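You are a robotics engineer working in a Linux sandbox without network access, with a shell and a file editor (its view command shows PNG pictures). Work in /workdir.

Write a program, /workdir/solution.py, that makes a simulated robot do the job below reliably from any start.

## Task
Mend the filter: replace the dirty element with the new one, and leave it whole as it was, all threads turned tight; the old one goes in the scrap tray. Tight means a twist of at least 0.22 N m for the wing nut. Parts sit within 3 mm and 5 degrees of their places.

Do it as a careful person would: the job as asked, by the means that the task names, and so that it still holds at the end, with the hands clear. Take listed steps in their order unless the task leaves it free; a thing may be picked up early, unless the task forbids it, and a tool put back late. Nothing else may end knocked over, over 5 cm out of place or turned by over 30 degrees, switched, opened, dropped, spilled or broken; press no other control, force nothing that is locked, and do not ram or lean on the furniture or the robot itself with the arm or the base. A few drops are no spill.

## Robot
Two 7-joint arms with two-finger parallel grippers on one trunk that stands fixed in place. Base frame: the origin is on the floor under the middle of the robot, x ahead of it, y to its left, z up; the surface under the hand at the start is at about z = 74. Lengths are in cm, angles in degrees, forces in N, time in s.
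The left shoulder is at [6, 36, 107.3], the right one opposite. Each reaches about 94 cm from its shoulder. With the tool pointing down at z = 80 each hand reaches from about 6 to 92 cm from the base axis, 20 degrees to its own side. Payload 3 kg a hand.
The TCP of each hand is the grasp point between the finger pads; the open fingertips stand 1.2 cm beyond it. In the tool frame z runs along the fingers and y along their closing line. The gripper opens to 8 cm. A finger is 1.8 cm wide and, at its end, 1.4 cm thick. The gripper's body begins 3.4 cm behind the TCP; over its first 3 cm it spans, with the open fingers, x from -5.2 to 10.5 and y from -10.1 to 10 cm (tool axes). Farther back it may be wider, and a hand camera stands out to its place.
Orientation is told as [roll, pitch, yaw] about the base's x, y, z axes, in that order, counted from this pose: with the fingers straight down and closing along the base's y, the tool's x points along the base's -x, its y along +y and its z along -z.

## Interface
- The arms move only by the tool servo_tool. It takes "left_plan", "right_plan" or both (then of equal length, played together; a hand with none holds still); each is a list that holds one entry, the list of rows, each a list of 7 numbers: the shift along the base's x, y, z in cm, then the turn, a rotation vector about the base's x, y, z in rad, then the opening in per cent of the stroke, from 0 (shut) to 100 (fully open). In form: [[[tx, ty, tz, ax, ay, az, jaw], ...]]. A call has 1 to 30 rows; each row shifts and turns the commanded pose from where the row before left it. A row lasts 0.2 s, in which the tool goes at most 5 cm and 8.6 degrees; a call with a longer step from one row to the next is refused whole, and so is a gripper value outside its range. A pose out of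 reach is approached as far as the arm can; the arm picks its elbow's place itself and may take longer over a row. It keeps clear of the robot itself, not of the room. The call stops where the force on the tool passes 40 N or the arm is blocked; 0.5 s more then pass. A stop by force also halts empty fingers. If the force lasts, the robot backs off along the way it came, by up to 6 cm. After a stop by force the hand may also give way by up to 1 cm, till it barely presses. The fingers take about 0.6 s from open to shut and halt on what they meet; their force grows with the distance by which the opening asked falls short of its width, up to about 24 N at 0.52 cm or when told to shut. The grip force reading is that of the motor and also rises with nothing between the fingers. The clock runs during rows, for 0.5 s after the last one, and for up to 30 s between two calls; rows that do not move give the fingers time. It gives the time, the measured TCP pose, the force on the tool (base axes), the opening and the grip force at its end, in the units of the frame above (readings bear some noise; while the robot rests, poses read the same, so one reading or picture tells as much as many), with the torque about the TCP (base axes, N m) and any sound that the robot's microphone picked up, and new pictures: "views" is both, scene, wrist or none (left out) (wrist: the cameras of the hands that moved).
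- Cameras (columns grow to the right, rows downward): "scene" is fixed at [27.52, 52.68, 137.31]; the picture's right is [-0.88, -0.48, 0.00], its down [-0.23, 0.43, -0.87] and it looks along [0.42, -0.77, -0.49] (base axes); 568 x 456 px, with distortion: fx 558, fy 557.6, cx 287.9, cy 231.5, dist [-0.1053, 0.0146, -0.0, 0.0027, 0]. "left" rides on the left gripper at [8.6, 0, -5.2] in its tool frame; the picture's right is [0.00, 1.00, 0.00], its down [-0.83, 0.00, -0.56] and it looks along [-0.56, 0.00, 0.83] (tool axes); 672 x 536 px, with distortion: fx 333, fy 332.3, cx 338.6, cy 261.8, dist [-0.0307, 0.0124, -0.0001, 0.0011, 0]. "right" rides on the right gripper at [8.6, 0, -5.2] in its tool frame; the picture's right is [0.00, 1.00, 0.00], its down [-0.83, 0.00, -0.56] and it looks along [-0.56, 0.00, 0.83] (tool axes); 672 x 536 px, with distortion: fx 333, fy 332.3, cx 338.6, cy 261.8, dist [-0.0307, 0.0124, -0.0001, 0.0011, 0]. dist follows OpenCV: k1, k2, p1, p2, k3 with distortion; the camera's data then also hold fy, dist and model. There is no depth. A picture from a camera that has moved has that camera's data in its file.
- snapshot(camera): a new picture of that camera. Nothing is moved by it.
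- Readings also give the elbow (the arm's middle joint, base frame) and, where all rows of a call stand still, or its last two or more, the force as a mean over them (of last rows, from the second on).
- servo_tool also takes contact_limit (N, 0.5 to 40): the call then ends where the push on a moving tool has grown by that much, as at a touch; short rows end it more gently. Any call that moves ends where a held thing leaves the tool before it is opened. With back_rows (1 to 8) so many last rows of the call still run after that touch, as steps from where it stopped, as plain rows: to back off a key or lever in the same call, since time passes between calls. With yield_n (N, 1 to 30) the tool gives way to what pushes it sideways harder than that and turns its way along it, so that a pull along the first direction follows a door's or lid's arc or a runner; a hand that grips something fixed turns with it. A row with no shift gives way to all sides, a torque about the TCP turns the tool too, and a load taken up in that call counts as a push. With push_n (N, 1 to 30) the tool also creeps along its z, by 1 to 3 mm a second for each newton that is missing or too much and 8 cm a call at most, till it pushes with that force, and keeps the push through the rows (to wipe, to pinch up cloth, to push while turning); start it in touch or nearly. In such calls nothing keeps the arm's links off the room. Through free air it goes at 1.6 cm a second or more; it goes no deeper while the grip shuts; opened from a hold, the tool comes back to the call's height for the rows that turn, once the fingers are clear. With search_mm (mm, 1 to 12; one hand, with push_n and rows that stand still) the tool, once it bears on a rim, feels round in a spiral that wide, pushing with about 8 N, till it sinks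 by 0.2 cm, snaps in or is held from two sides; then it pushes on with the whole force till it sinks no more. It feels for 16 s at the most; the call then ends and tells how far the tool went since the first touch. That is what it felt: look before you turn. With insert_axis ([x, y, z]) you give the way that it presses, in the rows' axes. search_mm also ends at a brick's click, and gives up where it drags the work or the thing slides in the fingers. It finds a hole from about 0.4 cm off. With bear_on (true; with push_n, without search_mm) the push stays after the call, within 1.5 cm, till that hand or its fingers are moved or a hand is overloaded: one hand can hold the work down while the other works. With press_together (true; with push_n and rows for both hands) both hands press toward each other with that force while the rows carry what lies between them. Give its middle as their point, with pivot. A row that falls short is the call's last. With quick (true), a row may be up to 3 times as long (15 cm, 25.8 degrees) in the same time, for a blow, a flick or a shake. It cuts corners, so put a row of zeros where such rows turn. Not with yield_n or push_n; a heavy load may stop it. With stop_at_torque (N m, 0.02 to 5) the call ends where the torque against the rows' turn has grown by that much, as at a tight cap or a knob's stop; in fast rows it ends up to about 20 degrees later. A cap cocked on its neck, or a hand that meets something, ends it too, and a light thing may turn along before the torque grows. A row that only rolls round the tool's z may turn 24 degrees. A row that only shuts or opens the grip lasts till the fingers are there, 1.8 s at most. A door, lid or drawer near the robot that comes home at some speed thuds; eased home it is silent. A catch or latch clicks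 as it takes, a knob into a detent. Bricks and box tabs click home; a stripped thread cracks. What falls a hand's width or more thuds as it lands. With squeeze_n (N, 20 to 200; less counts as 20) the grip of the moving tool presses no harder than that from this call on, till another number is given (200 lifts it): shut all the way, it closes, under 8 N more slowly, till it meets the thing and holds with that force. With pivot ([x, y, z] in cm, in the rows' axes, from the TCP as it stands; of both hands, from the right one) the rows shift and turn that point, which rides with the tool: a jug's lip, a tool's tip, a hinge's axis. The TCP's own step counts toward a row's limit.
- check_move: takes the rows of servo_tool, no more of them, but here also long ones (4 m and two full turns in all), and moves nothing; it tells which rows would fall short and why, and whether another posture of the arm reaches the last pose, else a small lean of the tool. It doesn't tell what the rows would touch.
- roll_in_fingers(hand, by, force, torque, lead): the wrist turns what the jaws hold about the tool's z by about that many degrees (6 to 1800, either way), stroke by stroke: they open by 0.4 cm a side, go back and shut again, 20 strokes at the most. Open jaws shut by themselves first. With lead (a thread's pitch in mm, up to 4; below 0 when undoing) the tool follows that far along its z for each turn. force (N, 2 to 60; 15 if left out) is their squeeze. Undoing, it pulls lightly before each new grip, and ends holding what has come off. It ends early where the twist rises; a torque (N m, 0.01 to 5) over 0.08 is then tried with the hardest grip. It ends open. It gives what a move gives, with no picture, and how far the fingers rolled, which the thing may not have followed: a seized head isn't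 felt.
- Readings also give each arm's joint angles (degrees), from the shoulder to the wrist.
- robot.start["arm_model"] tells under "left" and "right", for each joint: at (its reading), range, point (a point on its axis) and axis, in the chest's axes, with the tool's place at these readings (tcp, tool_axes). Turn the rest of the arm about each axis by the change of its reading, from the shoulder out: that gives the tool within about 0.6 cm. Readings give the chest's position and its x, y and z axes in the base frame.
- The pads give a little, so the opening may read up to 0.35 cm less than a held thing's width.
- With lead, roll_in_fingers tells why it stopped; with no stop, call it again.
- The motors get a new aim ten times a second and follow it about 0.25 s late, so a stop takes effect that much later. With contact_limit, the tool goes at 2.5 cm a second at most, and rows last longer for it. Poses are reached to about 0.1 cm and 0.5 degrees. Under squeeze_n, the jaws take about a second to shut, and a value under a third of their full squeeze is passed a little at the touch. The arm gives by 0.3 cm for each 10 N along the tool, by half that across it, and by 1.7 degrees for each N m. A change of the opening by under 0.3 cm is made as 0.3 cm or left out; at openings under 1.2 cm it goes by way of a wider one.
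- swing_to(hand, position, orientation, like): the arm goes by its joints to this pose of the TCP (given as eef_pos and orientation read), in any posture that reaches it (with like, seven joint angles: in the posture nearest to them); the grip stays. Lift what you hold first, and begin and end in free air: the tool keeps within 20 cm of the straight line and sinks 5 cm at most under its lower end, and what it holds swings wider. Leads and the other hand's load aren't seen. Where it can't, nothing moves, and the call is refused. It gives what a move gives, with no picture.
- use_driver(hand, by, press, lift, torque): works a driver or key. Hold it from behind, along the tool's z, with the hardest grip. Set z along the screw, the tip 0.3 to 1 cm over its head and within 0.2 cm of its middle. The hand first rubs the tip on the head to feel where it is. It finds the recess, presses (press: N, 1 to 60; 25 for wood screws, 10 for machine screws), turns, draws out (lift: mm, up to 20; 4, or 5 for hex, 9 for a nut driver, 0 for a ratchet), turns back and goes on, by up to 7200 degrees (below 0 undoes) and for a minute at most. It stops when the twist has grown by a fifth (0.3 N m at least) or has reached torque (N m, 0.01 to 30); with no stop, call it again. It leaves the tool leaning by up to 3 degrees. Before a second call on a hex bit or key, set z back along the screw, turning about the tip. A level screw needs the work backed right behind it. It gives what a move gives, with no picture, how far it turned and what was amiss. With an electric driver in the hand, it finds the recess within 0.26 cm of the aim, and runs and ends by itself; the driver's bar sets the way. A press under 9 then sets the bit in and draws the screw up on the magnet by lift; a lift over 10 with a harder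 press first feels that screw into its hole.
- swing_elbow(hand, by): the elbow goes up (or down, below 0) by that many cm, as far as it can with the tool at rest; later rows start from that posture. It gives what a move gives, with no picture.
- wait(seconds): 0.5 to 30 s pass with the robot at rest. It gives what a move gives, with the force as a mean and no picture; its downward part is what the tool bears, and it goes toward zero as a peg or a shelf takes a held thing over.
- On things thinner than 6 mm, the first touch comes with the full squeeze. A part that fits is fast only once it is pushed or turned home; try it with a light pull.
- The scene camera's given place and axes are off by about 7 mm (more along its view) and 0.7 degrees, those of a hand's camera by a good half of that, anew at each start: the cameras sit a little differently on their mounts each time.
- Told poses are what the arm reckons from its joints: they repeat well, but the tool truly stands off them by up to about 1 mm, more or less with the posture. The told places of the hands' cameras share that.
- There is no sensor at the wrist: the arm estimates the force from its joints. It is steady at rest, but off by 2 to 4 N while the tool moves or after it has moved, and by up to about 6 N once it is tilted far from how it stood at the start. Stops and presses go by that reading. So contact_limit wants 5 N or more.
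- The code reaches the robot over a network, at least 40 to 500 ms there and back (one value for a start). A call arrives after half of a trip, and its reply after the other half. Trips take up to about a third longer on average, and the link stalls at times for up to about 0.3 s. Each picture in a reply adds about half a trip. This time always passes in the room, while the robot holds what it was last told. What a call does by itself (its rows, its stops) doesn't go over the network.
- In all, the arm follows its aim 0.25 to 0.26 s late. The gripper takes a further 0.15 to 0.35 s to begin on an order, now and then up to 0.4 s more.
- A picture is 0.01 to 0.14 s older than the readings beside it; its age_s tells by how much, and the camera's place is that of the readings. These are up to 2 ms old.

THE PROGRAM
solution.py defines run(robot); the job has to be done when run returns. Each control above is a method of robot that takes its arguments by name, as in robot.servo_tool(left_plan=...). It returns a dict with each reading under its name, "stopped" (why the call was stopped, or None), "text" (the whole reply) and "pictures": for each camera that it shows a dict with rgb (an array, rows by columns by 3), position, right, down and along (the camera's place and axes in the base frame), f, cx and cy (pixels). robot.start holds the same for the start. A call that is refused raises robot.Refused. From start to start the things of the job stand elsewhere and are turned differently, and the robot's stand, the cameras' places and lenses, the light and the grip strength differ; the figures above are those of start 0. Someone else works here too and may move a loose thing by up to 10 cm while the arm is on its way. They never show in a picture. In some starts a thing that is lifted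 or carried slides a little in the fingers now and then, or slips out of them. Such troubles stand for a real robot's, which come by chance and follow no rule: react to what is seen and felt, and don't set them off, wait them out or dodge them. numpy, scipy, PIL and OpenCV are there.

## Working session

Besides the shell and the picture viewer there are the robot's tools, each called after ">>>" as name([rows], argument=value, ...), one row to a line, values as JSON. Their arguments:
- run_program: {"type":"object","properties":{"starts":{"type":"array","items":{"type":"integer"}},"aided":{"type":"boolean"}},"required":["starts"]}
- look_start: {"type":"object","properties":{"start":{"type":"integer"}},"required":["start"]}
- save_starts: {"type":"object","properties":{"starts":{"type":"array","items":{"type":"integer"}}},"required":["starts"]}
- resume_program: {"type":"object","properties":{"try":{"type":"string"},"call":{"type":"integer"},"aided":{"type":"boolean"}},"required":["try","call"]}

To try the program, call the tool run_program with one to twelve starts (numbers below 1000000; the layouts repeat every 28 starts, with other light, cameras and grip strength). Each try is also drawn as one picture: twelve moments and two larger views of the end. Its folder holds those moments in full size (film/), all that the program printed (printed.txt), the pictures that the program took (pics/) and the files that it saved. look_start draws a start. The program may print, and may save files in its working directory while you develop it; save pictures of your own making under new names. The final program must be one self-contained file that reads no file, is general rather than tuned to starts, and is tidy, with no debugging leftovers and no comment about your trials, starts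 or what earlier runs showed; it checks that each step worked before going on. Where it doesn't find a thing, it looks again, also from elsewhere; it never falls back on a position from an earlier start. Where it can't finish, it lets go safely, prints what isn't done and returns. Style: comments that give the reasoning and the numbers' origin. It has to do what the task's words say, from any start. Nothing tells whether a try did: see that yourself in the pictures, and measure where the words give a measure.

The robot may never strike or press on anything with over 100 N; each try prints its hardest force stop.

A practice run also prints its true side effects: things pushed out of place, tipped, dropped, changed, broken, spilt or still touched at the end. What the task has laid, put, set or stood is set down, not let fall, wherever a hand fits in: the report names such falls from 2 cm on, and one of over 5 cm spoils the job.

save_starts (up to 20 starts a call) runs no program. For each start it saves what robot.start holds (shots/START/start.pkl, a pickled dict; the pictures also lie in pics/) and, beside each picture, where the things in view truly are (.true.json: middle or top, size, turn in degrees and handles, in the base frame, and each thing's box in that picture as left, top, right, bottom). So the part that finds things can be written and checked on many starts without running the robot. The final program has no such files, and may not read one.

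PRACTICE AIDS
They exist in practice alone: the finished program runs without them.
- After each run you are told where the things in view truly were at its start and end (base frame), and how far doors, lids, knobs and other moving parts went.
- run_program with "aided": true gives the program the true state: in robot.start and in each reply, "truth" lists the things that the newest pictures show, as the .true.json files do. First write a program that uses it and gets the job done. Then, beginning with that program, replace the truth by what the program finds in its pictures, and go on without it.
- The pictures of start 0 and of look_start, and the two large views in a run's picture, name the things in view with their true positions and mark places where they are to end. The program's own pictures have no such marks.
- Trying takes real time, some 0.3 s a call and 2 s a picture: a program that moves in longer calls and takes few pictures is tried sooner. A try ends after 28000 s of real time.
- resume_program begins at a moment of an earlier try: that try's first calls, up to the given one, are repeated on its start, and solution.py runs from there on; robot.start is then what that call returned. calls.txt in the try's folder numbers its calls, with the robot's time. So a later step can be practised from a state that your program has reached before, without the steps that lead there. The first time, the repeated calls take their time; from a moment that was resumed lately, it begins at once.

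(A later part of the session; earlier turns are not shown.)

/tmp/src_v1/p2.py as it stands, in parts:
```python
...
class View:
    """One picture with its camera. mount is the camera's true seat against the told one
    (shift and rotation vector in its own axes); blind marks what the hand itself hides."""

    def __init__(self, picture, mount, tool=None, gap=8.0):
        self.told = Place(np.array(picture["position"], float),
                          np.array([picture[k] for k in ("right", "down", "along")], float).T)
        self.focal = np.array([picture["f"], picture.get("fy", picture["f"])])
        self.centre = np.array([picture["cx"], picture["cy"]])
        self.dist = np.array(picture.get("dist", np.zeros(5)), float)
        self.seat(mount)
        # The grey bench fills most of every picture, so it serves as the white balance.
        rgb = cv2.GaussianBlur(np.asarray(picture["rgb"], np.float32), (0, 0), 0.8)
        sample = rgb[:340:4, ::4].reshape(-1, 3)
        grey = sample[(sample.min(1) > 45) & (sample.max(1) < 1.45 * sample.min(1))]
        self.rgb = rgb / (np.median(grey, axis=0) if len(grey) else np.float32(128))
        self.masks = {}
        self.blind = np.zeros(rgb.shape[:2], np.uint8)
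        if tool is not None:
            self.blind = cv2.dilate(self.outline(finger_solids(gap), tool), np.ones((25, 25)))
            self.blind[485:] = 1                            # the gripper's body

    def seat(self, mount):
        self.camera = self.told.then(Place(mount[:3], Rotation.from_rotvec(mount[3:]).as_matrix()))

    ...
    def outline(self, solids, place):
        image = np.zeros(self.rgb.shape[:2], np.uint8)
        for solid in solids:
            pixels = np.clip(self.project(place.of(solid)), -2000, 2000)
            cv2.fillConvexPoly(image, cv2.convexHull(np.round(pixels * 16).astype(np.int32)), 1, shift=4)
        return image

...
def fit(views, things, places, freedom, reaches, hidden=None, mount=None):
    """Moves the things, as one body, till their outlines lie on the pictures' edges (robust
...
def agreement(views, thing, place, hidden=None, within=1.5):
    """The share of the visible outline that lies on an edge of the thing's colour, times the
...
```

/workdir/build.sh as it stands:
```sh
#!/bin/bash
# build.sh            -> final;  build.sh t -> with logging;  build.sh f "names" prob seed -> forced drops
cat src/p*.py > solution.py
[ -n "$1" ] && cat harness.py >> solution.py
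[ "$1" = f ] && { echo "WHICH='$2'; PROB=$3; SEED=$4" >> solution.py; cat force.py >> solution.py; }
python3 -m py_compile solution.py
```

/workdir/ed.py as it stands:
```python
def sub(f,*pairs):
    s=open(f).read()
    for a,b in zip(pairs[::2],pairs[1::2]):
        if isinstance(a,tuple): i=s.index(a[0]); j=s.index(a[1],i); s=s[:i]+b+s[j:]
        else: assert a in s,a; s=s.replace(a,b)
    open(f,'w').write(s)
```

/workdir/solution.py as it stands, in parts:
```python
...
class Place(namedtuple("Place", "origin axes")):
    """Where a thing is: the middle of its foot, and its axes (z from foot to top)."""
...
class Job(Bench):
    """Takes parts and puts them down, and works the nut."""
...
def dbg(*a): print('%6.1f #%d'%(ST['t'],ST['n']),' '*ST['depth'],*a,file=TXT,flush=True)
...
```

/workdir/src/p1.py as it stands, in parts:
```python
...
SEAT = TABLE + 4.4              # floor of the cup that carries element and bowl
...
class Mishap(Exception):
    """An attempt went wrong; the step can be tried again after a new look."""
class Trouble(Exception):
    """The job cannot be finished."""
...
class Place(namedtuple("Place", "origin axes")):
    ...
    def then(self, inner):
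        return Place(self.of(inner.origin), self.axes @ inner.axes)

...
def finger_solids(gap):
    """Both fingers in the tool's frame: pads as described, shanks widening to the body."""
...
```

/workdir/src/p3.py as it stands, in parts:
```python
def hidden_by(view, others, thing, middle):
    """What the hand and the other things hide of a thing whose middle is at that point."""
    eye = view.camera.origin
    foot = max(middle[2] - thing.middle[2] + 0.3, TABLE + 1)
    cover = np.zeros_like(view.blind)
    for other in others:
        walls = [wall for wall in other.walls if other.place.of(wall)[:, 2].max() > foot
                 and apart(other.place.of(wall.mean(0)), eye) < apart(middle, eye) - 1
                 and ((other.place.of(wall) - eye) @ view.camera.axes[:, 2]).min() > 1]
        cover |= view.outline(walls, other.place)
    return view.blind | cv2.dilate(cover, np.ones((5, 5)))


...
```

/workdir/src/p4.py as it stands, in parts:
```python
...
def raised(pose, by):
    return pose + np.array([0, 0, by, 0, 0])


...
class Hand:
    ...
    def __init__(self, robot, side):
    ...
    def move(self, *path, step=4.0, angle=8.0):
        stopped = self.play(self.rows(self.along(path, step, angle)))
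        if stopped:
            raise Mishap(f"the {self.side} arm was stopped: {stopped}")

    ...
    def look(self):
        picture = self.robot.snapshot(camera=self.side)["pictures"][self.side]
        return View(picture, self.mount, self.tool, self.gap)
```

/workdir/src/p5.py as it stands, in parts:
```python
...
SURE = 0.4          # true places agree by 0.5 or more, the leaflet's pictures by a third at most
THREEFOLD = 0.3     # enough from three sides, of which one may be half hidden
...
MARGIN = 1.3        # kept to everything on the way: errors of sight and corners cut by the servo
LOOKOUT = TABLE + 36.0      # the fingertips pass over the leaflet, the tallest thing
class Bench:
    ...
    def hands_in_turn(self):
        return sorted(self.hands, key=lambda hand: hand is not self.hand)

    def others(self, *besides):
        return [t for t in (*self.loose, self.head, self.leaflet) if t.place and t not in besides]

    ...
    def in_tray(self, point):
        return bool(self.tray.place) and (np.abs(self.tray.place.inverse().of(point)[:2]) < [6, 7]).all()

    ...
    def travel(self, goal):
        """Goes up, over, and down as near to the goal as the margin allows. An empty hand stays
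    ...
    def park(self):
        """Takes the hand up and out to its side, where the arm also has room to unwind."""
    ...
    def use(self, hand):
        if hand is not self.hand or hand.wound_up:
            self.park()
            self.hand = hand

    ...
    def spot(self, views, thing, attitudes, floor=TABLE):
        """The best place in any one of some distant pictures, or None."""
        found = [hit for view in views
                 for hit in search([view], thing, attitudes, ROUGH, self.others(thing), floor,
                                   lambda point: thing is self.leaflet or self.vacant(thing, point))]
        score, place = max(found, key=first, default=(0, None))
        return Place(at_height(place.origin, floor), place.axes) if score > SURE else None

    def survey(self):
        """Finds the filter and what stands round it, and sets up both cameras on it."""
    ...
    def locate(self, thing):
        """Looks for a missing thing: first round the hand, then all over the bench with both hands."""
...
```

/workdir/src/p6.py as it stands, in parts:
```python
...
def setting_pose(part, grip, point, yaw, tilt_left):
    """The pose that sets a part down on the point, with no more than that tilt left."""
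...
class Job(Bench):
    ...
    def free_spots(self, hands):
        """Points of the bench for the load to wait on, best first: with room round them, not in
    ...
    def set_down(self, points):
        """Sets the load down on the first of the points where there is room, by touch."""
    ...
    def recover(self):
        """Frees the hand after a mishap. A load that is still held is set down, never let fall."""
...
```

```bash
cd /workdir && cat src/p5.py
```

```text
# --------------------------------------------------------------------------------- the bench

SURE = 0.4          # true places agree by 0.5 or more, the leaflet's pictures by a third at most
THREEFOLD = 0.3     # enough from three sides, of which one may be half hidden
LIKELY = 0.22       # enough where the thing is expected; glare can halve the agreement
MARGIN = 1.3        # kept to everything on the way: errors of sight and corners cut by the servo
LOOKOUT = TABLE + 36.0      # the fingertips pass over the leaflet, the tallest thing


class Bench:
    """Knows what stands where, and moves and looks with one hand at a time."""

    def __init__(self, robot):
        self.hands = [Hand(robot, "right"), Hand(robot, "left")]
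        self.hand = self.hands[0]
        # The pinches are as deep as they can be: the fingertips stay just off the bowl under the
        # nut and off the bowl's shoulder, and over an element the palm stays just off the rod.
        self.nut = Part("wing nut", "brass", NUT, Hold(1.55, 1.8),
                        [Hold(1.8, 4.8), Hold(1.3, 4.8)], sway=30, winged=True)
        self.bowl = Part("bowl", "green", BOWL, Hold(9.7, 2.95),
                         [Hold(9.5, 2.95), Hold(9.8, 2.95), Hold(2, 7.5), Hold(1, 7.5)], sway=15)
        self.dirty, self.fresh = (
            Part(name, colour, ELEMENT, Hold(7.75, 5.6), [Hold(h, 5.6) for h in (5.4, 6.3, 3.6)] + [Hold(3.6, 7.2)],
                 sway=15, reversible=True) for name, colour in (("dirty element", "dirty"), ("new element", "fresh")))
        self.tray = Thing("scrap tray", "red", TRAY, TRAY_WALLS)
        self.head = Thing("filter head", "blue", PLATE, HEAD)
        self.leaflet = Thing("leaflet", "white", LEAFLET, LEAFLET_ROOM)
        self.filter = Thing("filter", "green", BOWL_IN_CUP)
        self.loose = [self.nut, self.bowl, self.dirty, self.fresh, self.tray]

    def hands_in_turn(self):
        return sorted(self.hands, key=lambda hand: hand is not self.hand)

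    def others(self, *besides):
        return [t for t in (*self.loose, self.head, self.leaflet) if t.place and t not in besides]

    def obstacles(self, *besides):
        return np.concatenate([np.zeros((0, 3))] + [thing.place.of(thing.skin) for thing in self.others(*besides)])

    def on_filter(self, thing):
        return apart(thing.place.origin, self.head.place.origin) < 1

    def in_tray(self, point):
        return bool(self.tray.place) and (np.abs(self.tray.place.inverse().of(point)[:2]) < [6, 7]).all()

    def scrapped(self):
        return self.dirty.place and self.in_tray(self.dirty.place.of(self.dirty.middle))

    def vacant(self, thing, point):
        """Whether the thing can be there: about within reach, and not inside something else."""
        if not any(hand.reaches(point, STRETCH) for hand in self.hands):
            return False
        if self.leaflet.place:
            x, y, z = self.leaflet.place.inverse().of(point)
            if abs(y) < 21 and x > 0.53 * z - 1:
                return False
        twin = {self.dirty: self.fresh, self.fresh: self.dirty}.get(thing)
        return not (twin and twin.place and np.linalg.norm(twin.place.of(twin.middle) - point) < 4)

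    # ---- getting about

    def route(self, poses):
        """The way through the poses in steps of a centimetre, at the lowest heights that are
        clear; it rises once and sinks once."""
        hand, points = self.hand, self.obstacles()
        path = np.array([hand.pose, *hand.along([raised(p, hand.pose[2] - p[2]) for p in poses], 1.0, 5.0)])
        clear = maximum_filter1d([pose[2] + rise_needed(hand.solids(pose, hand.gap), points, MARGIN)
                                  for pose in path], 3)
        path[:, 2] = np.minimum(np.maximum.accumulate(clear), np.maximum.accumulate(clear[::-1])[::-1])
        return path

    def travel(self, goal):
        """Goes up, over, and down as near to the goal as the margin allows. An empty hand stays
        high. A load is carried low, and where it has to be high, beside the filter: in front
        it could tumble off the bench, and behind out of reach."""
        hand, goal = self.hand, self.hand.unwound(goal)
        path = self.route(hand.via(goal))
        goal[2] = max(goal[2], path[-1, 2])
        if not hand.load:
            path[:, 2] = np.linspace(hand.pose[2], goal[2], len(path)).clip(max(path[:, 2].max() + 2, ROD_TOP + 4))
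        elif apart(goal, hand.pose) > 5:
            x, y, _ = self.head.place.origin
            bends = [np.array([x, y + side, *(hand.pose + goal)[2:4] / 2, 0]) for side in (-12, 12, 16)]
            path = min([path] + [self.route(hand.via(goal, bend)) for bend in bends if hand.reaches(bend)],
                       key=lambda way: np.sum(20 + (way[:, 2] - way[:, 2].min()) ** 2 * abs(way[:, 0] - x).clip(1, 6)))
        step = 2.0 if hand.load else 4.0
        if path[0, 2] > hand.pose[2]:
            hand.move(path[0], step=step)       # a call of its own, so that this corner is not cut
        hand.move(*path, goal, step=step)

    def park(self):
        """Takes the hand up and out to its side, where the arm also has room to unwind."""
        hand, rest = self.hand, [40, 58 * self.hand.sign, LOOKOUT]
        try:
            self.travel([*rest, 0, 0])
        except Mishap:
            if not hand.wound_up or hand.pose[2] < LOOKOUT - 5:
                raise
        if hand.wound_up:
            hand.unwind(rest)

    def use(self, hand):
        if hand is not self.hand or hand.wound_up:
            self.park()
            self.hand = hand

    def look_from(self, point, z, swing):
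        """A picture from over the point, or as near as the arm comes; at a swing of 0 the camera
        is on the shoulder's side."""
        self.use(self.hand)
        xy = self.hand.nearest(point)
        self.travel([*xy, z, heading(xy - self.hand.shoulder) - swing * self.hand.sign, 0])
        return self.hand.look()

    # ---- looking

    def spot(self, views, thing, attitudes, floor=TABLE):
        """The best place in any one of some distant pictures, or None."""
        found = [hit for view in views
                 for hit in search([view], thing, attitudes, ROUGH, self.others(thing), floor,
                                   lambda point: thing is self.leaflet or self.vacant(thing, point))]
        score, place = max(found, key=first, default=(0, None))
        return Place(at_height(place.origin, floor), place.axes) if score > SURE else None

    def survey(self):
        """Finds the filter and what stands round it, and sets up both cameras on it."""
        for x, y in ((46, 19), (58, 26), (38, 32)):
            for hand in self.hands:
                hand.move([x, y * hand.sign, LOOKOUT + 2, 0, 0])
            views = [hand.look() for hand in self.hands]
            self.bowl.place = self.spot(views, self.filter, [np.eye(3)], SEAT)
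            if self.bowl.place:
                break
        else:
            raise Trouble("the filter is not in sight")
        for thing in (self.leaflet, self.tray, self.fresh):
            thing.place = self.spot(views, thing, thing.upright)
        # The hand that reaches more of the work goes last, and stays.
        work = [thing.place.origin for thing in (self.bowl, self.tray, self.fresh) if thing.place]
        helper, self.hand = sorted(self.hands, key=lambda hand: [hand.reaches(point) for point in work])
        for hand in (helper, self.hand):
            self.use(hand)
            overview = self.calibrate()
            for thing in (self.leaflet, self.tray, self.fresh):
                thing.place = self.spot([overview], thing, thing.upright) or thing.place
        for thing in (self.tray, self.fresh):
            self.locate(thing)

    def calibrate(self):
        """Pictures of the shut filter from four sides give its axis to a millimetre, and with
        it how the camera really sits on the hand. Returns the widest of them."""
        hand, bowl = self.hand, self.bowl.place
        views = [self.look_from(bowl.origin - [8, 0, 0], LOOKOUT, heading(bowl.origin[:2] - hand.shoulder) * hand.sign)]
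        views += [self.look_from(bowl.origin, ROD_TOP + 5.5, swing) for swing in (-60, 30, 120)]
        (bowl,), mount = fit(views, [self.filter], [bowl], STANDING, (40, 30, 20, 12), mount=np.zeros(6))
        nut = max((Place(at_height(bowl.origin, NUT_SEAT), axes) for axes in self.nut.upright),
                  key=lambda place: overlap(views, self.nut, place, [view.blind for view in views]))
        (nut, bowl), hand.mount = fit(views, [self.nut, self.filter], [nut, bowl], STANDING,
                                      (20, 12, 8, 4, 3, 3), mount=mount)
        if min(agreement(views, self.nut, nut), agreement(views, self.filter, bowl)) < SURE:
            raise Trouble("the filter does not look as it should")
        hand.rod = nut.origin
        self.nut.place, self.bowl.place, self.dirty.place = nut, bowl, bowl
        self.head.place = max((Place(at_height(nut.origin, TABLE), axes) for axes in self.head.upright),
                              key=lambda place: overlap(views, self.head, place, [view.blind for view in views]))
        return views[0]

    def confirm(self, view, thing, freedom=STANDING):
        """Corrects the thing's place from a close picture; if it is not there, it counts as missing."""
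        cover = hidden_by(view, self.others(thing), thing, thing.place.of(thing.middle))
        if self.hand.load:
            load = view.outline(self.hand.load.solids, self.hand.tool.then(self.hand.grip))
            cover |= cv2.dilate(load, np.ones((15, 15)))
        place = fit([view], [thing], [thing.place], freedom, (20, 12, 6, 3, 3), [cover]).places[0]
        if agreement([view], thing, place, [cover]) < LIKELY:
            thing.place = None
            raise Mishap(f"the {thing.name} is not where it was")
        thing.place = place

    def locate(self, thing):
        """Looks for a missing thing: first round the hand, then all over the bench with both hands."""
        here, middle = self.hand.pose[:3], self.head.place.origin
        stations = [(self.hand, here, swing) for swing in (0, 120, -100)]
        stations += [(hand, middle + [x, y * hand.sign, 0], swing)
                     for hand in self.hands_in_turn()
                     for x, y, swing in ((-15, 0, 0), (-15, 28, 0), (8, 28, 30), (5, 5, 150))]
        tried = []
        for hand, point, swing in stations:
            if thing.place:
                return
            self.use(hand)
            view = self.look_from(point, LOOKOUT, swing)
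            hits = search([view], thing, thing.attitudes, LOOSE, self.others(thing),
                          allowed=lambda point: self.vacant(thing, point))
            for score, place in hits:
                point = place.of(thing.middle)
                if not thing.place and score > LIKELY and all(apart(point, old) > 4 for old in tried):
                    tried.append(point)
                    self.inspect(thing, point)
        if not thing.place:
            raise Trouble(f"the {thing.name} is not in sight")

    def take_stock(self):
        """Finds what is missing, and sees that nothing else has been knocked away."""
        for thing in sorted(self.loose, key=lambda thing: bool(thing.place)):
            if thing.place and not self.on_filter(thing):
                with suppress(Mishap):
                    self.confirm(self.look_from(thing.place.origin, LOOKOUT - 10, 0), thing)
            self.locate(thing)

    def inspect(self, thing, point):
        """Tells from three sides whether the thing is near that point, and how it lies."""
        if not self.hand.reaches(point):
            self.use(min(self.hands, key=lambda hand: (not hand.reaches(point), apart(point, hand.shoulder))))
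        views = [self.look_from(point, point[2] + 8 + thing.width, swing) for swing in (-70, 35, 140)]
        for score, place in search(views, thing, thing.attitudes, LOOSE, self.others(thing),
                                   allowed=lambda near: apart(near, point) < 10 and self.vacant(thing, near))[:1]:
            # The two elements have one shape; only the new one has bright pleats.
            pleats = np.concatenate([view.mask("pleats")[view.outline(thing.solids, place) > 0] for view in views])
            if score > THREEFOLD and thing is not (self.dirty if pleats.mean() > 0.1 else self.fresh):
                thing.place = place
```

```bash
cd /workdir && cat src/p6.py
```

```text
# ---------------------------------------------------------------------------------- handling

Grasp = namedtuple("Grasp", "pose width proper")
TILTS = (-40, 65)       # beyond these the camera or the gripper's body is the lowest point
SWINGS = sorted(range(-150, 151, 15), key=abs)      # the last joint's range, from its middle
SHALLOW = 0.7           # so far above a hold the pads, which end 1.2 beyond the TCP, still grip it
TIGHT = 0.7             # N m; the 0.22 asked for, with room for a reading that errs by 0.3
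STROKES = 20            # the thread takes twelve half turns
FITS = 0.25             # parts have to sit within 3 mm


def lean(grip):
    """How far a held part's axis is turned about the closing line, from straight up the tool.
    No tilt rights a part that is held askew or by its ends, so that counts like upside down."""
    return heading([-grip.axes[2, 2], -grip.axes[0, 2]]) if abs(grip.axes[1, 2]) < 0.2 else 180.0


def opening_for(width):
    return min(width + 2.4, OPEN)


def setting_pose(part, grip, point, yaw, tilt_left):
    """The pose that sets a part down on the point, with no more than that tilt left."""
    tilt = np.clip(lean(grip), -tilt_left, tilt_left) - lean(grip)
    pose = np.array([0, 0, 0, yaw, tilt if abs(tilt) > 2.5 else 0.0])      # less is the camera's error
    tool = tool_at(pose)
    lowest = tool.of(np.concatenate([grip.of(part.corners), *finger_solids(0)]))[:, 2].min()
    pose[:3] = point - at_height(tool.of(grip.of(part.middle)), lowest)
    return pose


class Job(Bench):
    """Takes parts and puts them down, and works the nut."""

    # ---- taking

    def tilts_left(self, part, grip):
        """The tilts at which the hand can set the part on the bench, best first: upright, rocking
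        upright, on its side, tipping onto its side, or as it is held."""
        for tilt_left in (0, part.sway / 2, part.sway, 90, 120, 180):
            pose = setting_pose(part, grip, self.head.place.origin, 0, tilt_left)
            body = tool_at(pose).of(np.concatenate(GRIPPER))
            if TILTS[0] <= pose[4] <= TILTS[1] and body[:, 2].min() > TABLE + 0.2:
                yield tilt_left

    def grasps(self, part):
        """All ways to take the part, best first: the pinch that the assembly needs, then other
        holds, by how near to upright they can bring it with the least tilt of the tool."""
        hand, place = self.hand, part.place
        stands = place.tilt < 10
        ahead = heading(place.axes[:, 0 if stands else 2])

        def awkward(yaw):
            return abs(wrap(yaw - hand.easy_yaw(place.origin)))

        def square(yaw):
            return abs(wrap(yaw - ahead, 180)) < 1

        yaws = sorted(ahead + np.arange(0, 360, 15), key=awkward)
        for yaw in yaws:
            if stands and (square(yaw) or not part.winged):
                yield Grasp(np.array([*place.of(UP * part.pinch.height), yaw, 0]), part.pinch.width, True)
        ends = [place, part.flipped()] if part.reversible and not stands else [place]
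        rated = []
        for end, (rank, hold), yaw in itertools.product(ends, enumerate(part.holds), yaws):
            if not (stands or square(yaw) or hold is part.holds[-1]):
                continue
            for tilt in range(*TILTS, 5 if square(yaw) and not stands else 10):
                pose = np.array([*end.of(UP * hold.height), yaw, tilt])
                grip = tool_at(raised(pose, SHALLOW)).inverse().then(end)
                tilt_left = next(self.tilts_left(part, grip), 180)
                turned = max(abs(lean(grip)) - tilt_left, 0)
                cost = 2 * tilt_left + (tilt ** 2 + turned ** 2 / 2) / 100 + 3 * rank + awkward(yaw) / 20
                rated.append((cost, Grasp(pose, hold.width, False)))
        yield from (grasp for _, grasp in sorted(rated, key=first))

    def choose_grasp(self, part):
        hand, around, own = self.hand, self.obstacles(part), part.place.of(part.skin)
        if self.on_filter(part):    # the pinches are made to clear the filter's own parts
            around = self.obstacles(*filter(self.on_filter, self.others()))
        for grasp in self.grasps(part):
            solids = hand.solids(grasp.pose, opening_for(grasp.width))
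            rise = max(0, rise_needed(solids[:4], around, 0.1), rise_needed(solids[4:], around, 0.4))
            if not grasp.proper and rise <= SHALLOW:
                rise = max(rise, rise_needed(hand.solids(grasp.pose, grasp.width + 0.3), own, 0.05))
            if rise <= (0 if grasp.proper else SHALLOW) and hand.can(raised(grasp.pose, rise)):
                return grasp._replace(pose=raised(grasp.pose, rise))
        return None

    def aim(self, part, pose, leeway):
        """Looks at the part again and brings the hand over it; returns the corrected pose."""
        hand, before, pose = self.hand, part.place, pose.copy()
        self.confirm(hand.look(), part)
        shift = part.place.then(before.inverse())
        if apart(shift.of(pose[:3]), pose) > leeway:
            raise Mishap(f"the {part.name} has moved")
        pose[:3] = shift.of(pose[:3])
        if part.winged or part.place.tilt > 10:
            pose[3] += heading(shift.axes[:, 0])
        hand.move(raised(pose, hand.pose[2] - pose[2]), step=0.5)
        return pose

    def take(self, part, grasp):
        """Aims from just above, and for the pinch once more with the fingers round the part."""
        hand = self.hand
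        self.travel(grasp.pose)
        pose = self.aim(part, hand.unwound(grasp.pose), 1.5)
        hand.set_opening(opening_for(grasp.width))
        if hand.lower(pose) and hand.pose[2] > pose[2] + 0.3:
            part.place = None
            raise Mishap("the fingers met something on the way down")
        if grasp.proper:
            self.aim(part, pose, 0.5)
        hand.set_opening(0)
        if hand.gap < EMPTY or (grasp.proper and abs(hand.gap - grasp.width) > 0.4):
            part.place = None
            raise Mishap(f"the fingers missed the {part.name}")
        hand.load, hand.grip, hand.held_gap = part, hand.tool.inverse().then(part.place), hand.gap
        part.place = None

    def check_grip(self, view):
        """Measures how the load sits in the fingers now: it may have slid or swung."""
        hand, found = self.hand, []
        for swing in (0, -12, 12, -25, 25, -40, 40):
            guess = hand.tool.then(Place(np.zeros(3), turn(0, swing))).then(hand.grip)
            place = fit([view], [hand.load], [guess], (0.5, 0.5, 0.5, 5, 5, 10), (20, 12, 6, 3, 3)).places[0]
            found.append((agreement([view], hand.load, place), place))
            if found[-1][0] > SURE:
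                break
        score, place = max(found, key=first)
        if score < LIKELY:          # it hangs by an end, so reckon with it being lower
            hand.grip = Place(hand.grip.origin + 2 * UP, hand.grip.axes)
            raise Mishap(f"the {hand.load.name} has slid")
        hand.grip = hand.tool.inverse().then(place)

    # ---- putting

    def free_spots(self, hands):
        """Points of the bench for the load to wait on, best first: with room round them, not in
        line with another thing, and beside the filter. The nut leaves the best one to the bowl."""
        axis = self.head.place.origin
        taken = [self.obstacles()[:, :2]]
        for thing in self.others(self.head, self.leaflet):
            if not self.on_filter(thing):
                lane = np.arange(apart(thing.place.origin, axis) if thing is self.nut else 0, 40)
                taken.append(axis[:2] + lane[:, None] * turn(heading(thing.place.origin - axis))[:2, 0])
        spots = axis + box(range(-18, 13, 2), range(-34, 35, 2), (0,))
        room = cKDTree(np.concatenate(taken)).query(spots[:, :2])[0]
        rated = [(min(free, 9) - 0.2 * apart(spot, axis) - 0.25 * abs(spot[0] - axis[0]), spot)
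                 for spot, free in zip(spots, room) if free > 6 and all(hand.reaches(spot) for hand in hands)]
        spots = [spot for _, spot in sorted(rated, key=first, reverse=True)]
        if self.hand.load is self.nut and not self.scrapped():
            return sorted(spots, key=lambda spot: min(apart(spot, p) for p in np.linspace(axis, spots[0], 8)) < 10)
        return spots

    def tray_spots(self):
        """Points of the tray's floor that leave an element a centimetre to the walls."""
        return self.tray.place.of(box((0, -2, 2), (0, -3, 3), (TRAY_FLOOR,)))

    def choose_setting(self, points):
        hand, part = self.hand, self.hand.load
        around = self.obstacles()

        def possible(pose):
            solids = hand.solids(raised(pose, MARGIN + 0.1), OPEN, with_load=False)
            return rise_needed(solids, around, MARGIN) <= 0 and hand.can(pose)

        for tilt_left in self.tilts_left(part, hand.grip):
            for point in points[:40]:
                for swing in SWINGS:
                    yaw = hand.easy_yaw(point) + swing
                    pose = setting_pose(part, hand.grip, point, yaw, tilt_left)
                    # A part that stays on its side is laid so that the next grasp can lean over its top.
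                    retake = np.array([*pose[:3] + UP, heading(-tool_at(pose).then(hand.grip).axes[:, 2]), -25])
                    if possible(pose) and (tilt_left <= part.sway or possible(retake)):
                        return point, yaw, tilt_left
        raise Trouble(f"there is no room to set the {part.name} down")

    def let_go(self):
        hand, part = self.hand, self.hand.load
        part.place, hand.load = hand.tool.then(hand.grip), None
        hand.set_opening(opening_for(hand.gap))
        top = part.place.of(part.corners)[:, 2].max()
        hand.move(raised(hand.pose, max(top + 4 - hand.pose[2], 3)), step=2.0)
        hand.set_opening(OPEN)

    def set_down(self, points):
        """Sets the load down on the first of the points where there is room, by touch."""
        hand, part = self.hand, self.hand.load
        point, yaw, tilt_left = self.choose_setting(points)
        self.travel(setting_pose(part, hand.grip, point, yaw, tilt_left))
        view = hand.look()
        hangs = abs(lean(hand.grip)) < 20
        if hangs:                   # else the camera sees little more than its end
            self.check_grip(view)
        if self.in_tray(point):
            inside = self.tray.place.inverse().of(point)
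            self.confirm(view, self.tray)
            point = self.tray.place.of(inside)
        pose = hand.unwound(setting_pose(part, hand.grip, point, yaw, next(self.tilts_left(part, hand.grip), 180)))
        self.travel(pose)
        if not hand.lower(raised(pose, -0.8)) and hangs:    # a part held sideways swivels unfelt
            raise Mishap(f"the {part.name} did not touch down")
        self.let_go()
        if part.place.tilt > part.sway + 3:
            part.place = None
            return
        part.place = Place(at_height(part.place.origin, point[2]), turn(heading(part.place.axes[:, 0])))
        self.confirm(hand.look(), part)

    def thread_on(self, height):
        """Puts the load over the rod and lowers it till its foot rests at that height."""
        hand, part = self.hand, self.hand.load
        seat = at_height(hand.rod, height)
        self.travel(setting_pose(part, hand.grip, seat, hand.easy_yaw(seat), 0))
        self.check_grip(hand.look())
        pose = setting_pose(part, hand.grip, seat, hand.easy_yaw(seat), 0)
        hand.move(raised(pose, hand.pose[2] - pose[2]), step=0.5)
        for feel in (True, True, False):
            hand.lower(raised(pose, -0.6))
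            if hand.pose[2] < pose[2] + FITS:
                break
            if feel:                # it stands on the rod's end or on the cup's lip
                hand.play([[0] * 6 + [hand.jaw]] * 2, push_n=6, search_mm=3)
        if hand.pose[2] > pose[2] + min(1.0, ROD_TOP - height - 0.3):
            raise Mishap(f"the {part.name} does not go on")
        self.let_go()
        part.place = Place(seat, turn(heading(part.place.axes[:, 0])))
        self.check_height(part, height)

    def check_height(self, part, height):
        self.confirm(self.hand.look(), part, (0.05, 0.05, 1, 1, 1, 30))
        if abs(part.place.origin[2] - height) > FITS or part.place.tilt > 4:
            raise Mishap(f"the {part.name} is not seated")

    # ---- the nut

    def stroke(self, way, **options):
        """Turns the nut along its thread, up (1) or down (-1), to a quarter turn past the
        middle of the wrist's range."""
        hand = self.hand
        by = hand.easy_yaw(hand.pose) + 90 * way - hand.pose[3]
        return hand.roll(by, by / 360 * PITCH, **options)

    def regrip(self, way, foot):
        """Goes half a turn back and grips again; foot is the nut's height by now."""
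        hand, pinch = self.hand, self.nut.pinch
        hand.set_opening(6.0)       # the wings, 4.8 wide, pass between the fingers
        hand.roll(-180 * way, np.clip(foot, NUT_SEAT, NUT_SEAT + THREAD) + pinch.height - hand.pose[2])
        hand.set_opening(0)
        if abs(hand.gap - pinch.width) > 0.4:
            raise Mishap("the fingers missed the wing nut")

    def unscrew(self):
        """Half turns, till the nut follows a light pull."""
        hand = self.hand
        hand.load = None            # the rod still holds it
        for foot in hand.tool.of(hand.grip.origin)[2] + PITCH / 2 * np.arange(1, STROKES):
            self.stroke(1)
            if foot > NUT_SEAT + THREAD - PITCH / 2:
                height = hand.pose[2]
                hand.roll(0, 0.4)   # 13 N against a nut that is still on
                if hand.pose[2] > height + 0.25:
                    hand.load = self.nut
                    return
                hand.roll(0, -0.4)
            self.regrip(1, foot)
        raise Mishap("the wing nut does not come off")

    def tighten(self):
        """Screws the nut down the rod till the wrist feels the twist."""
        hand = self.hand
        start = self.nut.place.origin[2]
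        if not self.pick(self.nut, [hand]):
            raise Trouble("the hand cannot get at the wing nut")
        hand.load = None
        for count in range(1, STROKES):
            idle = hand.torque[2]
            if count <= 2:          # a light push till the thread has caught
                self.stroke(-1, push_n=5)
            elif self.stroke(-1, angle=12, stop_at_torque=0.4):
                # The hub slips in the pads till the wings bear on the fingers; from there
                # each small step adds 0.15 N m.
                while hand.torque[2] - idle < TIGHT and hand.pose[3] > hand.easy_yaw(hand.pose) - 145:
                    if hand.roll(-5):
                        break
                if hand.torque[2] - idle >= TIGHT:
                    hand.load = self.nut
                    self.let_go()
                    return
            self.regrip(-1, start - count * PITCH / 2)
        raise Mishap("the wing nut does not draw tight")

    # ---- whole steps

    def pick(self, part, hands):
        """Takes the part with the first of the hands that can; returns the grasp, or None."""
        for hand in hands:
            if hand.reaches(part.place.of(part.middle), STRETCH):
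                self.use(hand)
                grasp = self.choose_grasp(part)
                if grasp:
                    self.take(part, grasp)
                    return grasp
        return None

    def drag(self, part, hand):
        """Presses the shut fingers on the part and draws it 4 cm toward the open; tells whether it could."""
        around, middle = self.obstacles(part), part.place.of(part.middle)
        self.use(hand)
        ways = lathe([(4, 0)], 12)
        room = cKDTree(around[:, :2]).query((middle + ways)[:, :2])[0]
        for way, tilt, swing in itertools.product(ways[np.argsort(-room)[:3]], (0, -20, 30), SWINGS):
            start = np.array([*middle, hand.easy_yaw(middle) + swing, tilt])
            start[2] += rise_needed(hand.solids(start, 0), part.place.of(part.skin), 0)
            end = start + [*way, 0, 0]
            if all(rise_needed(hand.solids(pose, 0), around, 0.3) <= 0 and hand.can(pose) for pose in (start, end)):
                hand.set_opening(0)
                self.travel(start)
                part.place = None
                hand.lower(raised(start, -0.3))
                hand.move(hand.pose + end - start, step=0.4)
                hand.move(raised(hand.pose, 5))
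                hand.set_opening(OPEN)
                return True
        return False

    def make_room(self, part):
        """For a part that lies too tight for any grasp: moves a neighbour out of the way of the
        gripper, which spans 10 cm to either side, or the part itself, or what is uppermost on the filter."""
        here = part.place.of(part.middle)
        near = [other for other in self.others(part, self.tray, self.head, self.leaflet)
                if apart(other.place.origin, here) < 14]

        def moved(other):
            if not self.pick(other, self.hands_in_turn()):
                return False
            self.set_down([spot for spot in self.free_spots([self.hand]) if apart(spot, here) > 16])
            return True

        if not (any(moved(other) for other in near if not self.on_filter(other))
                or any(self.drag(part, hand) for hand in self.hands_in_turn())
                or any(map(moved, list(filter(self.on_filter, near))[:1]))):
            raise Trouble(f"no hand can get at the {part.name}")

    def fetch(self, part, goals):
        """Gets the part, properly pinched, into a hand that reaches one of the goals. Where that
        cannot be had at once, the part is first stood on a spot within that hand's reach."""
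        able = [hand for hand in self.hands if any(map(hand.reaches, goals))]
        if not able:
            raise Trouble(f"the place for the {part.name} is out of reach")
        for attempt in range(12):
            self.locate(part)
            if part.reversible and part.place.tilt > 90:
                part.place = part.flipped()
            screwed = part is self.nut and self.on_filter(part)
            grasp = self.pick(part, sorted(self.hands_in_turn(),
                                           key=lambda hand: (not hand.reaches(part.place.origin), hand not in able)))
            if not grasp:
                self.make_room(part)
                continue
            if screwed:
                self.unscrew()
            if self.hand in able and (grasp.proper or (part is self.dirty and attempt > 2)):    # scrap may lie
                return
            self.set_down(self.free_spots([self.hand] if self.hand in able else self.hands))
        raise Trouble(f"the {part.name} cannot be stood up")

    def recover(self):
        """Frees the hand after a mishap. A load that is still held is set down, never let fall."""
        hand = self.hand
        hand.wait(2)                # whatever fell comes to rest
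        if hand.load and hand.gap > EMPTY:
            with suppress(Mishap, Trouble):
                self.set_down(self.free_spots([hand]))
            hand.wait(2)
        if hand.load and hand.gap > EMPTY:
            with suppress(Mishap):
                while hand.pose[2] > TABLE and not hand.lower(raised(hand.pose, -1.2)):
                    pass
        hand.load = None
        if hand.gap > EMPTY:
            hand.set_opening(opening_for(hand.gap))
        with suppress(Mishap):
            hand.move(raised(hand.pose, np.clip(hand.pose[2] + 6, ROD_TOP + 4, LOOKOUT) - hand.pose[2]))
        hand.set_opening(OPEN)

    def set_aside(self, part):
        if self.on_filter(part) or part.place.tilt > 10 or apart(part.place.origin, self.head.place.origin) < 13:
            self.fetch(part, [self.head.place.origin])
            self.set_down(self.free_spots([self.hand]))

    def scrap(self):
        try:
            self.fetch(self.dirty, self.tray_spots())
        except Trouble:
            if self.scrapped():     # it has slipped into the tray and lies too tight to be taken again
                return
            raise
        self.set_down(self.tray_spots())

    def assemble(self, *parts):
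        """Stacks the parts on the filter. If the last one lay too tight beside it, those before
        have been taken off again and are put back."""
        if not self.on_filter(parts[-1]):
            self.set_aside(parts[-1])
        for part in parts:
            if part is parts[-1] or not self.on_filter(part):
                self.fetch(part, [self.head.place.origin])
                self.thread_on(NUT_SEAT + THREAD if part is self.nut else SEAT)

    def close(self):
        self.assemble(self.fresh, self.bowl, self.nut)
        self.tighten()
        self.nut.place = Place(at_height(self.hand.rod, NUT_SEAT), turn(37) @ self.nut.place.axes)
        self.check_height(self.nut, NUT_SEAT)

    def review(self):
        self.take_stock()
        if not self.scrapped():
            self.scrap()

    def steps(self):
        return [("take the wing nut off", lambda: self.set_aside(self.nut)),
                ("take the bowl off", lambda: self.set_aside(self.bowl)),
                ("put the dirty element in the scrap tray", self.scrap),
                ("put the new element on", lambda: self.assemble(self.fresh)),
                ("put the bowl on", lambda: self.assemble(self.fresh, self.bowl)),
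                ("screw the wing nut on tight", self.close),
                ("see that the dirty element is still in the tray", self.review)]

    def persist(self, step):
        for attempt in range(8):
            try:
                if attempt:
                    self.take_stock()
                return step()
            except Mishap as mishap:
                print(f"Trying again: {mishap}.")
                self.recover()
        raise Trouble("too many attempts failed")


def run(robot):
    job = Job(robot)
    steps = job.steps()
    try:
        job.survey()
        while steps:
            job.persist(steps[0][1])
            steps.pop(0)
    except (Trouble, Mishap, robot.Refused) as trouble:
        job.recover()
        print(f"Stopped, as {trouble}. Not done: {'; '.join(name for name, _ in steps)}.")
    with suppress(Mishap):
        job.park()
```

```bash
cd /workdir && cat harness.py force.py ev.sh ed.py; ls
```

```text
# ======================= test harness (never in the final file)
import pickle, time, traceback
np.set_printoptions(precision=2,suppress=True,linewidth=200)
LOG=[]; TXT=open('dbg.txt','w'); ST={'t':0,'truth':{}, 'depth':0,'n':0}
TN={'bowl':'filter bowl','filter':'filter bowl'}
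def dbg(*a): print('%6.1f #%d'%(ST['t'],ST['n']),' '*ST['depth'],*a,file=TXT,flush=True)
def pl(p): return 'None' if p is None else f'{p.origin} tilt {p.tilt:.1f} hx {heading(p.axes[:,0]):.0f} hz {heading(p.axes[:,2]):.0f}'
def err(th,p):
    t=ST['truth'].get(TN.get(th.name,th.name))
    if not t or p is None: return ''
    c=p.of(th.corners); return f' ERR {np.append(p.of(UP*th.height/2)[:2]-t["centre"][:2],c[:,2].min()-t["foot_top_z"][0])} true tilt {t["tilt"]} yaw {t["yaw"]}'
class Spy:
    def __init__(s,r): s.r=r; s.start=r.start; s.Refused=r.Refused
    def __getattr__(s,n):
        def f(**k):
            r=getattr(s.r,n)(**k); ST['t']=r.get('t',ST['t']); ST['n']+=1
            if n=='snapshot':
                ST['truth']={t['name']:t for t in r.get('truth') or [] if 'centre' in t}; ST['snap']=r
            ex=[l for l in r['text'].split('\n') if not l.startswith(('left_','right_','chest','t:')) and 'joints allow' not in l and 'as much as was asked' not in l and 'every row is' not in l]
            if ex and n!='snapshot': dbg('!!',n,' | '.join(ex)[:260])
            return r
        return f
_note=Hand.note
def note(s,r): _note(s,r); s.force=np.array(r[s.side+'_ft_force']); ST['j3']=max(ST.get('j3',0),abs(s.joints[2]))
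Hand.note=note
_look=Hand.look
def look(s):
    v=_look(s); r=ST['snap']; pic=dict(r['pictures'][s.side]); pic['rgb']=cv2.imencode('.png',pic['rgb'])[1]
    v.n=len(LOG); LOG.append(dict(tag='',cam=s.side,pic=pic,truth=r.get('truth'),p=s.tool.origin,o=Rotation.from_matrix(s.tool.axes@FINGERS_DOWN).as_euler('xyz',degrees=True),gap=s.gap,mount=s.mount,known={t.name:tuple(t.place) for t in ST['job'].others()},fits=[]))
    return v
Hand.look=look
_ag=agreement
def agreement(views,thing,place,hidden=None,**k):
    a=_ag(views,thing,place,hidden,**k); ST['ag']=a
    for v in views: LOG[v.n]['fits'].append((thing.name,tuple(place),a))
    return a
_search=search
def search(views,thing,*a,**k):
    r=_search(views,thing,*a,**k); dbg('search',thing.name,[v.n for v in views],np.array([x[0] for x in r[:5]]),pl(r[0][1])+err(thing,r[0][1]) if r else ''); return r
def spy(cls,name,post=None,pre=True):
    g=getattr(cls,name)
    def f(s,*a,**k):
        if pre: dbg(name,*[x.name if isinstance(x,Thing) else x for x in a if isinstance(x,(Thing,Grasp,float,int))])
        ST['depth']+=1
        try: r=g(s,*a,**k)
        except (Mishap,Trouble) as e:
            if not getattr(e,'told',0): e.told=1; dbg('EXC',name,e,'pic',len(LOG)-1,'ag %.2f'%ST.get('ag',0),ST['job'].hand.pose,ST['job'].hand.gap)
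            raise
        finally: ST['depth']-=1
        if post: dbg(' >'+name,post(s,r,*a))
        return r
    setattr(cls,name,f)
for n in ('fetch','set_down','thread_on','unscrew','tighten','recover','inspect','drag','make_room'): spy(Job,n)
spy(Hand,'unwind',lambda s,r,*a:f'UNWOUND {s.joints}',False)
spy(Job,'take',lambda s,r,*a:f'{s.hand.side} gap {s.hand.gap} {s.hand.pose} F {s.hand.force}')
spy(Job,'calibrate',lambda s,r:f'{s.hand.side} {s.hand.rod} ag {ST["ag"]:.2f} mount {s.hand.mount[:3]}'+err(s.nut,s.nut.place),False)
spy(Job,'confirm',lambda s,r,v,t,*a:f'{t.name} pic {v.n} ag {ST["ag"]:.2f} {pl(t.place)}'+err(t,t.place),False)
spy(Job,'check_grip',lambda s,r,*a:f'pic {len(LOG)-1} ag {max(x[2] for x in LOG[-1]["fits"]):.2f} lean {lean(s.hand.grip):.1f} grip {s.hand.grip.origin} gap {s.hand.gap}'+err(s.hand.load,s.hand.tool.then(s.hand.grip)),False)
spy(Job,'choose_setting',lambda s,r,*a:r,False)
spy(Hand,'lower',lambda s,r,p:f'{"touch" if r else "free"} {s.pose} over aim {s.pose[2]-p[2]:.2f} F {s.force}',False)
_roll=Hand.roll
def roll(s,by,*a,**k):
    r=_roll(s,by,*a,**k)
    if r or abs(by)<10 or 'push_n' in k: dbg('roll %.0f'%by,s.pose,'F',s.force,'Tz',s.torque[2],s.gap)
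    return r
Hand.roll=roll
_init=Job.__init__
def init(s,r): ST['job']=s; _init(s,r)
Job.__init__=init
_run=run
def run(robot):
    t=time.process_time()
    try: _run(Spy(robot))
    except Exception: print(traceback.format_exc()[-900:])
    finally: pickle.dump(LOG,open('log.pkl','wb')); print('t',ST['t'],'pics',len(LOG),'j3',ST['j3'],'cpu %.0f'%(time.process_time()-t))

# ---- forced drops (test only): open the jaws in the high part of a carry
_play=Hand.play; FD={'rng':None,'left':3,'last':None}
def play(s,rows,**k):
    j=ST['job']
    if FD['rng'] is None: FD['rng']=np.random.default_rng(int(abs(s.pose[0]*100+s.pose[1]*1e4))+SEED)
    if s.load and FD['left'] and not k and len(rows)>5 and s.load.name in WHICH:
        P=s.pose[:3]+np.cumsum(np.array(rows)[:,:3],0); d=np.hypot(*(P-j.head.place.origin)[:,:2].T)
        c=np.flatnonzero((d>1.0)&(d<10))
        d0=apart(s.pose,j.head.place.origin); key=(s.load.name,d0<1)
        if len(c) and min(d0,d[-1])<1 and FD['last']!=key and FD['rng'].random()<PROB:
            i=max(FD['rng'].choice(c)-1,0); FD['left']-=1; FD['last']=key; dbg('FORCED DROP',s.load.name,P[i],'%.1f'%d[i])
            rows=[list(r) for r in rows[:i+4]]
            for r in rows[i:]: r[6]=min(100,float(s.gap)*12.5+20)
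            rows+=[[0]*6+[rows[-1][6]]]*2+[[0]*7]*2
    return _play(s,rows,**k)
Hand.play=play
#!/bin/bash
# compact event view of a run's dbg.txt
for r in "$@"; do echo "== $r"; grep -E 'FORCED|UNWOUND|drag|make_room|EXC|search [a-z ]*\[[0-9]+, |proper=False|choose_setting.*[1-9][0-9.]*\)$|lean -?[0-9]{2}|out of reach|of_reach' runs/$r/dbg.txt | grep -v check_move | sed -E 's/ +/ /g; s/Grasp\(pose=array//; s/true tilt/T/; s/wing nut/nut/g; s/ element//g; s/is not where it was/gone/; s/ hx -?[0-9]+//; s/(\[0\.[0-9]+ ?)( 0\.[0-9]* ?)+\]/\1]/; s/^ ?[0-9.]+ //; s/ ERR \[[^]]*\]//; s/, proper=False.//; s/([0-9]\.[0-9])[0-9]+/\1/g' | cut -c1-160; done
def sub(f,*pairs):
    s=open(f).read()
    for a,b in zip(pairs[::2],pairs[1::2]):
        if isinstance(a,tuple): i=s.index(a[0]); j=s.index(a[1],i); s=s[:i]+b+s[j:]
        else: assert a in s,a; s=s.replace(a,b)
    open(f,'w').write(s)
__pycache__
build.sh
col.py
crop.py
dump.py
e1.py
e10.py
e2.py
e3.py
e4.py
e5.py
e6.py
e7.py
e8.py
e9.py
ed.py
ev.sh
force.py
harness.py
layouts.pkl
lib0.py
lib1.py
mont.py
pics
runs
shots
show.py
solution.py
src
start0
t_ag.py
t_cal.py
t_env.py
t_find.py
t_g2.py
t_g3.py
t_grasp.py
t_leaf.py
t_m.py
t_nut.py
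t_shape.py
t_spots.py
t_stale.py
t_x.py
tcommon.py
v
vis0.py
```

```bash
cd /workdir && cp -r src /tmp/src_ctx4 && cat > /tmp/e.py <<'EOF'
from ed import sub
sub('src/p2.py',
'''    (shift and rotation vector in its own axes); blind marks what the hand itself hides."""''',
'''    (shift and rotation vector in its own axes). blind marks what the hand itself hides, and
    carried what its load hides."""''',
'''    def __init__(self, picture, mount, tool=None, gap=8.0):''',
'''    def __init__(self, picture, mount, tool, gap):''',
('''        self.blind = np.zeros(rgb.shape[:2], np.uint8)
        if tool is not None:''','''    def seat('''),
'''        self.blind = cv2.dilate(self.outline(finger_solids(gap), tool), np.ones((25, 25)))
        self.blind[485:] = 1                                # the gripper's body
        self.carried = np.zeros_like(self.blind)

''')
sub('src/p3.py','return view.blind | cv2.dilate(cover','return view.blind | view.carried | cv2.dilate(cover')
sub('src/p4.py','''        return View(picture, self.mount, self.tool, self.gap)
''','''        view = View(picture, self.mount, self.tool, self.gap)
        if self.load:
            view.carried = cv2.dilate(view.outline(self.load.solids, self.tool.then(self.grip)), np.ones((15, 15)))
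        return view
''')
sub('src/p5.py',
('''        if self.hand.load:
            load = view.outline''','''        place = fit([view], [thing], [thing.place], freedom'''),'',
'''        step = 2.0 if hand.load else 4.0
''','''        path[:, 2] = path[:, 2].clip(min(hand.pose[2], goal[2]))
        step = 2.0 if hand.load else 4.0
''',
('''    def survey(self):''','''        for thing in (self.leaflet, self.tray, self.fresh):
            thing.place = self.spot(views'''),
'''    def survey(self):
        """Finds the filter and what stands round it; where that fails, looks again from elsewhere."""
        for x, y in ((46, 19), (58, 26), (38, 32)):     # over the near half of the bench, the hands well apart
            with suppress(Mishap):
                return self.survey_from(x, y)
        raise Trouble("the filter is not in sight")

    def survey_from(self, x, y):
        for thing in self.others():
            thing.place = None
        for hand in self.hands_in_turn():
            hand.move([x, y * hand.sign, LOOKOUT + 2, 0, 0])
        views = [hand.look() for hand in self.hands]
        self.bowl.place = self.spot(views, self.filter, [np.eye(3)], SEAT)
        if not self.bowl.place:
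            raise Mishap("the filter is not in sight")
''',
'''        for thing in (self.tray, self.fresh):
            self.locate(thing)

    def calibrate''','''        for thing in (self.tray, self.fresh):
            self.locate(thing)

    def calibrate''',
'''agreement(views, self.filter, bowl)) < SURE:
            raise Trouble("the filter does not look as it should")''',
'''agreement(views, self.filter, bowl)) < THREEFOLD:
            raise Mishap("the filter does not look as it should")''')
sub('src/p6.py',
'''TIGHT = 0.7             # N m; the 0.22 asked for, with room for a reading that errs by 0.3''',
'''TIGHT = 0.85            # N m; the 0.22 asked for, between two readings that may each err by 0.3''',
'''        self.travel(setting_pose(part, hand.grip, point, yaw, tilt_left))
        view = hand.look()''',
'''        walls = self.tray.height if self.in_tray(point) else 0      # stays over them till the tray is seen again
        self.travel(raised(setting_pose(part, hand.grip, point, yaw, tilt_left), walls + MARGIN))
        view = hand.look()''',
'''        if self.in_tray(point):
            inside''','''        if walls:
            inside''',
'''            with suppress(Mishap, Trouble):
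                self.set_down(self.free_spots([hand]))''',
'''            with suppress(Mishap, Trouble):
                self.locate(self.tray)
                self.use(hand)
                self.set_down(self.free_spots([hand]))''',
'''        job.recover()
        print(f"Stopped''','''        with suppress(Mishap, robot.Refused):
            job.recover()
        print(f"Stopped''',
'''    with suppress(Mishap):
        job.park()''','''    with suppress(Mishap, robot.Refused):
        job.park()''')
EOF
PYTHONPATH=. python3 /tmp/e.py && ./build.sh && echo ok; grep -n "View(" *.py | grep -v solution | head
```

```text
ok
col.py:13:        v=View(e['pic']); w,g=wb(v.rgb); gs.append(g); allm=0
t_find.py:10:    v=View(s['pictures'][c],np.zeros(6),tool_of(s[c+'_eef_pos'],s[c+'_orientation']))
t_leaf.py:9:  vs=[view_of(e,M[f]) for e in L[:4]]+[View(s['pictures'][c],M[f] if c==L[0]['cam'] else np.zeros(6),tool_of(s[c+'_eef_pos'],s[c+'_orientation'])) for c in ('left','right')]+[View(s['pictures']['scene'],np.zeros(6))]
tcommon.py:9:    return View(pic,mount,tool_of(e['p'],e['o']) if e['cam']!='scene' else None,float(e['gap']))
```

```bash
cd /workdir && cat > tweak.py <<'EOF'

# ---- test only: wrong beliefs (as if things had been moved) and a failed first calibration
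TW={'cal':0,'n':set()}
_cal=Job.calibrate
def cal(s):
    r=_cal(s); TW['cal']+=1
    if TW['cal']==1+int(s.head.place.origin[0]*100)%2: dbg('TWEAK cal'); raise Mishap('test')
    return r
Job.calibrate=cal
_take=Job.take
def take(s,part,g):
    _take(s,part,g)
    if part is s.dirty and 'tray' not in TW['n']:
        TW['n'].add('tray'); rng=np.random.default_rng(int(s.head.place.origin[0]*1000)); a=rng.uniform(0,6.28); d=rng.uniform(3,9)
        s.tray.place=Place(s.tray.place.origin+[d*np.cos(a),d*np.sin(a),0],s.tray.place.axes); dbg('TWEAK tray',d,a)
Job.take=take
EOF
./build.sh t && cat tweak.py >> solution.py
```

```text
(no output)
```

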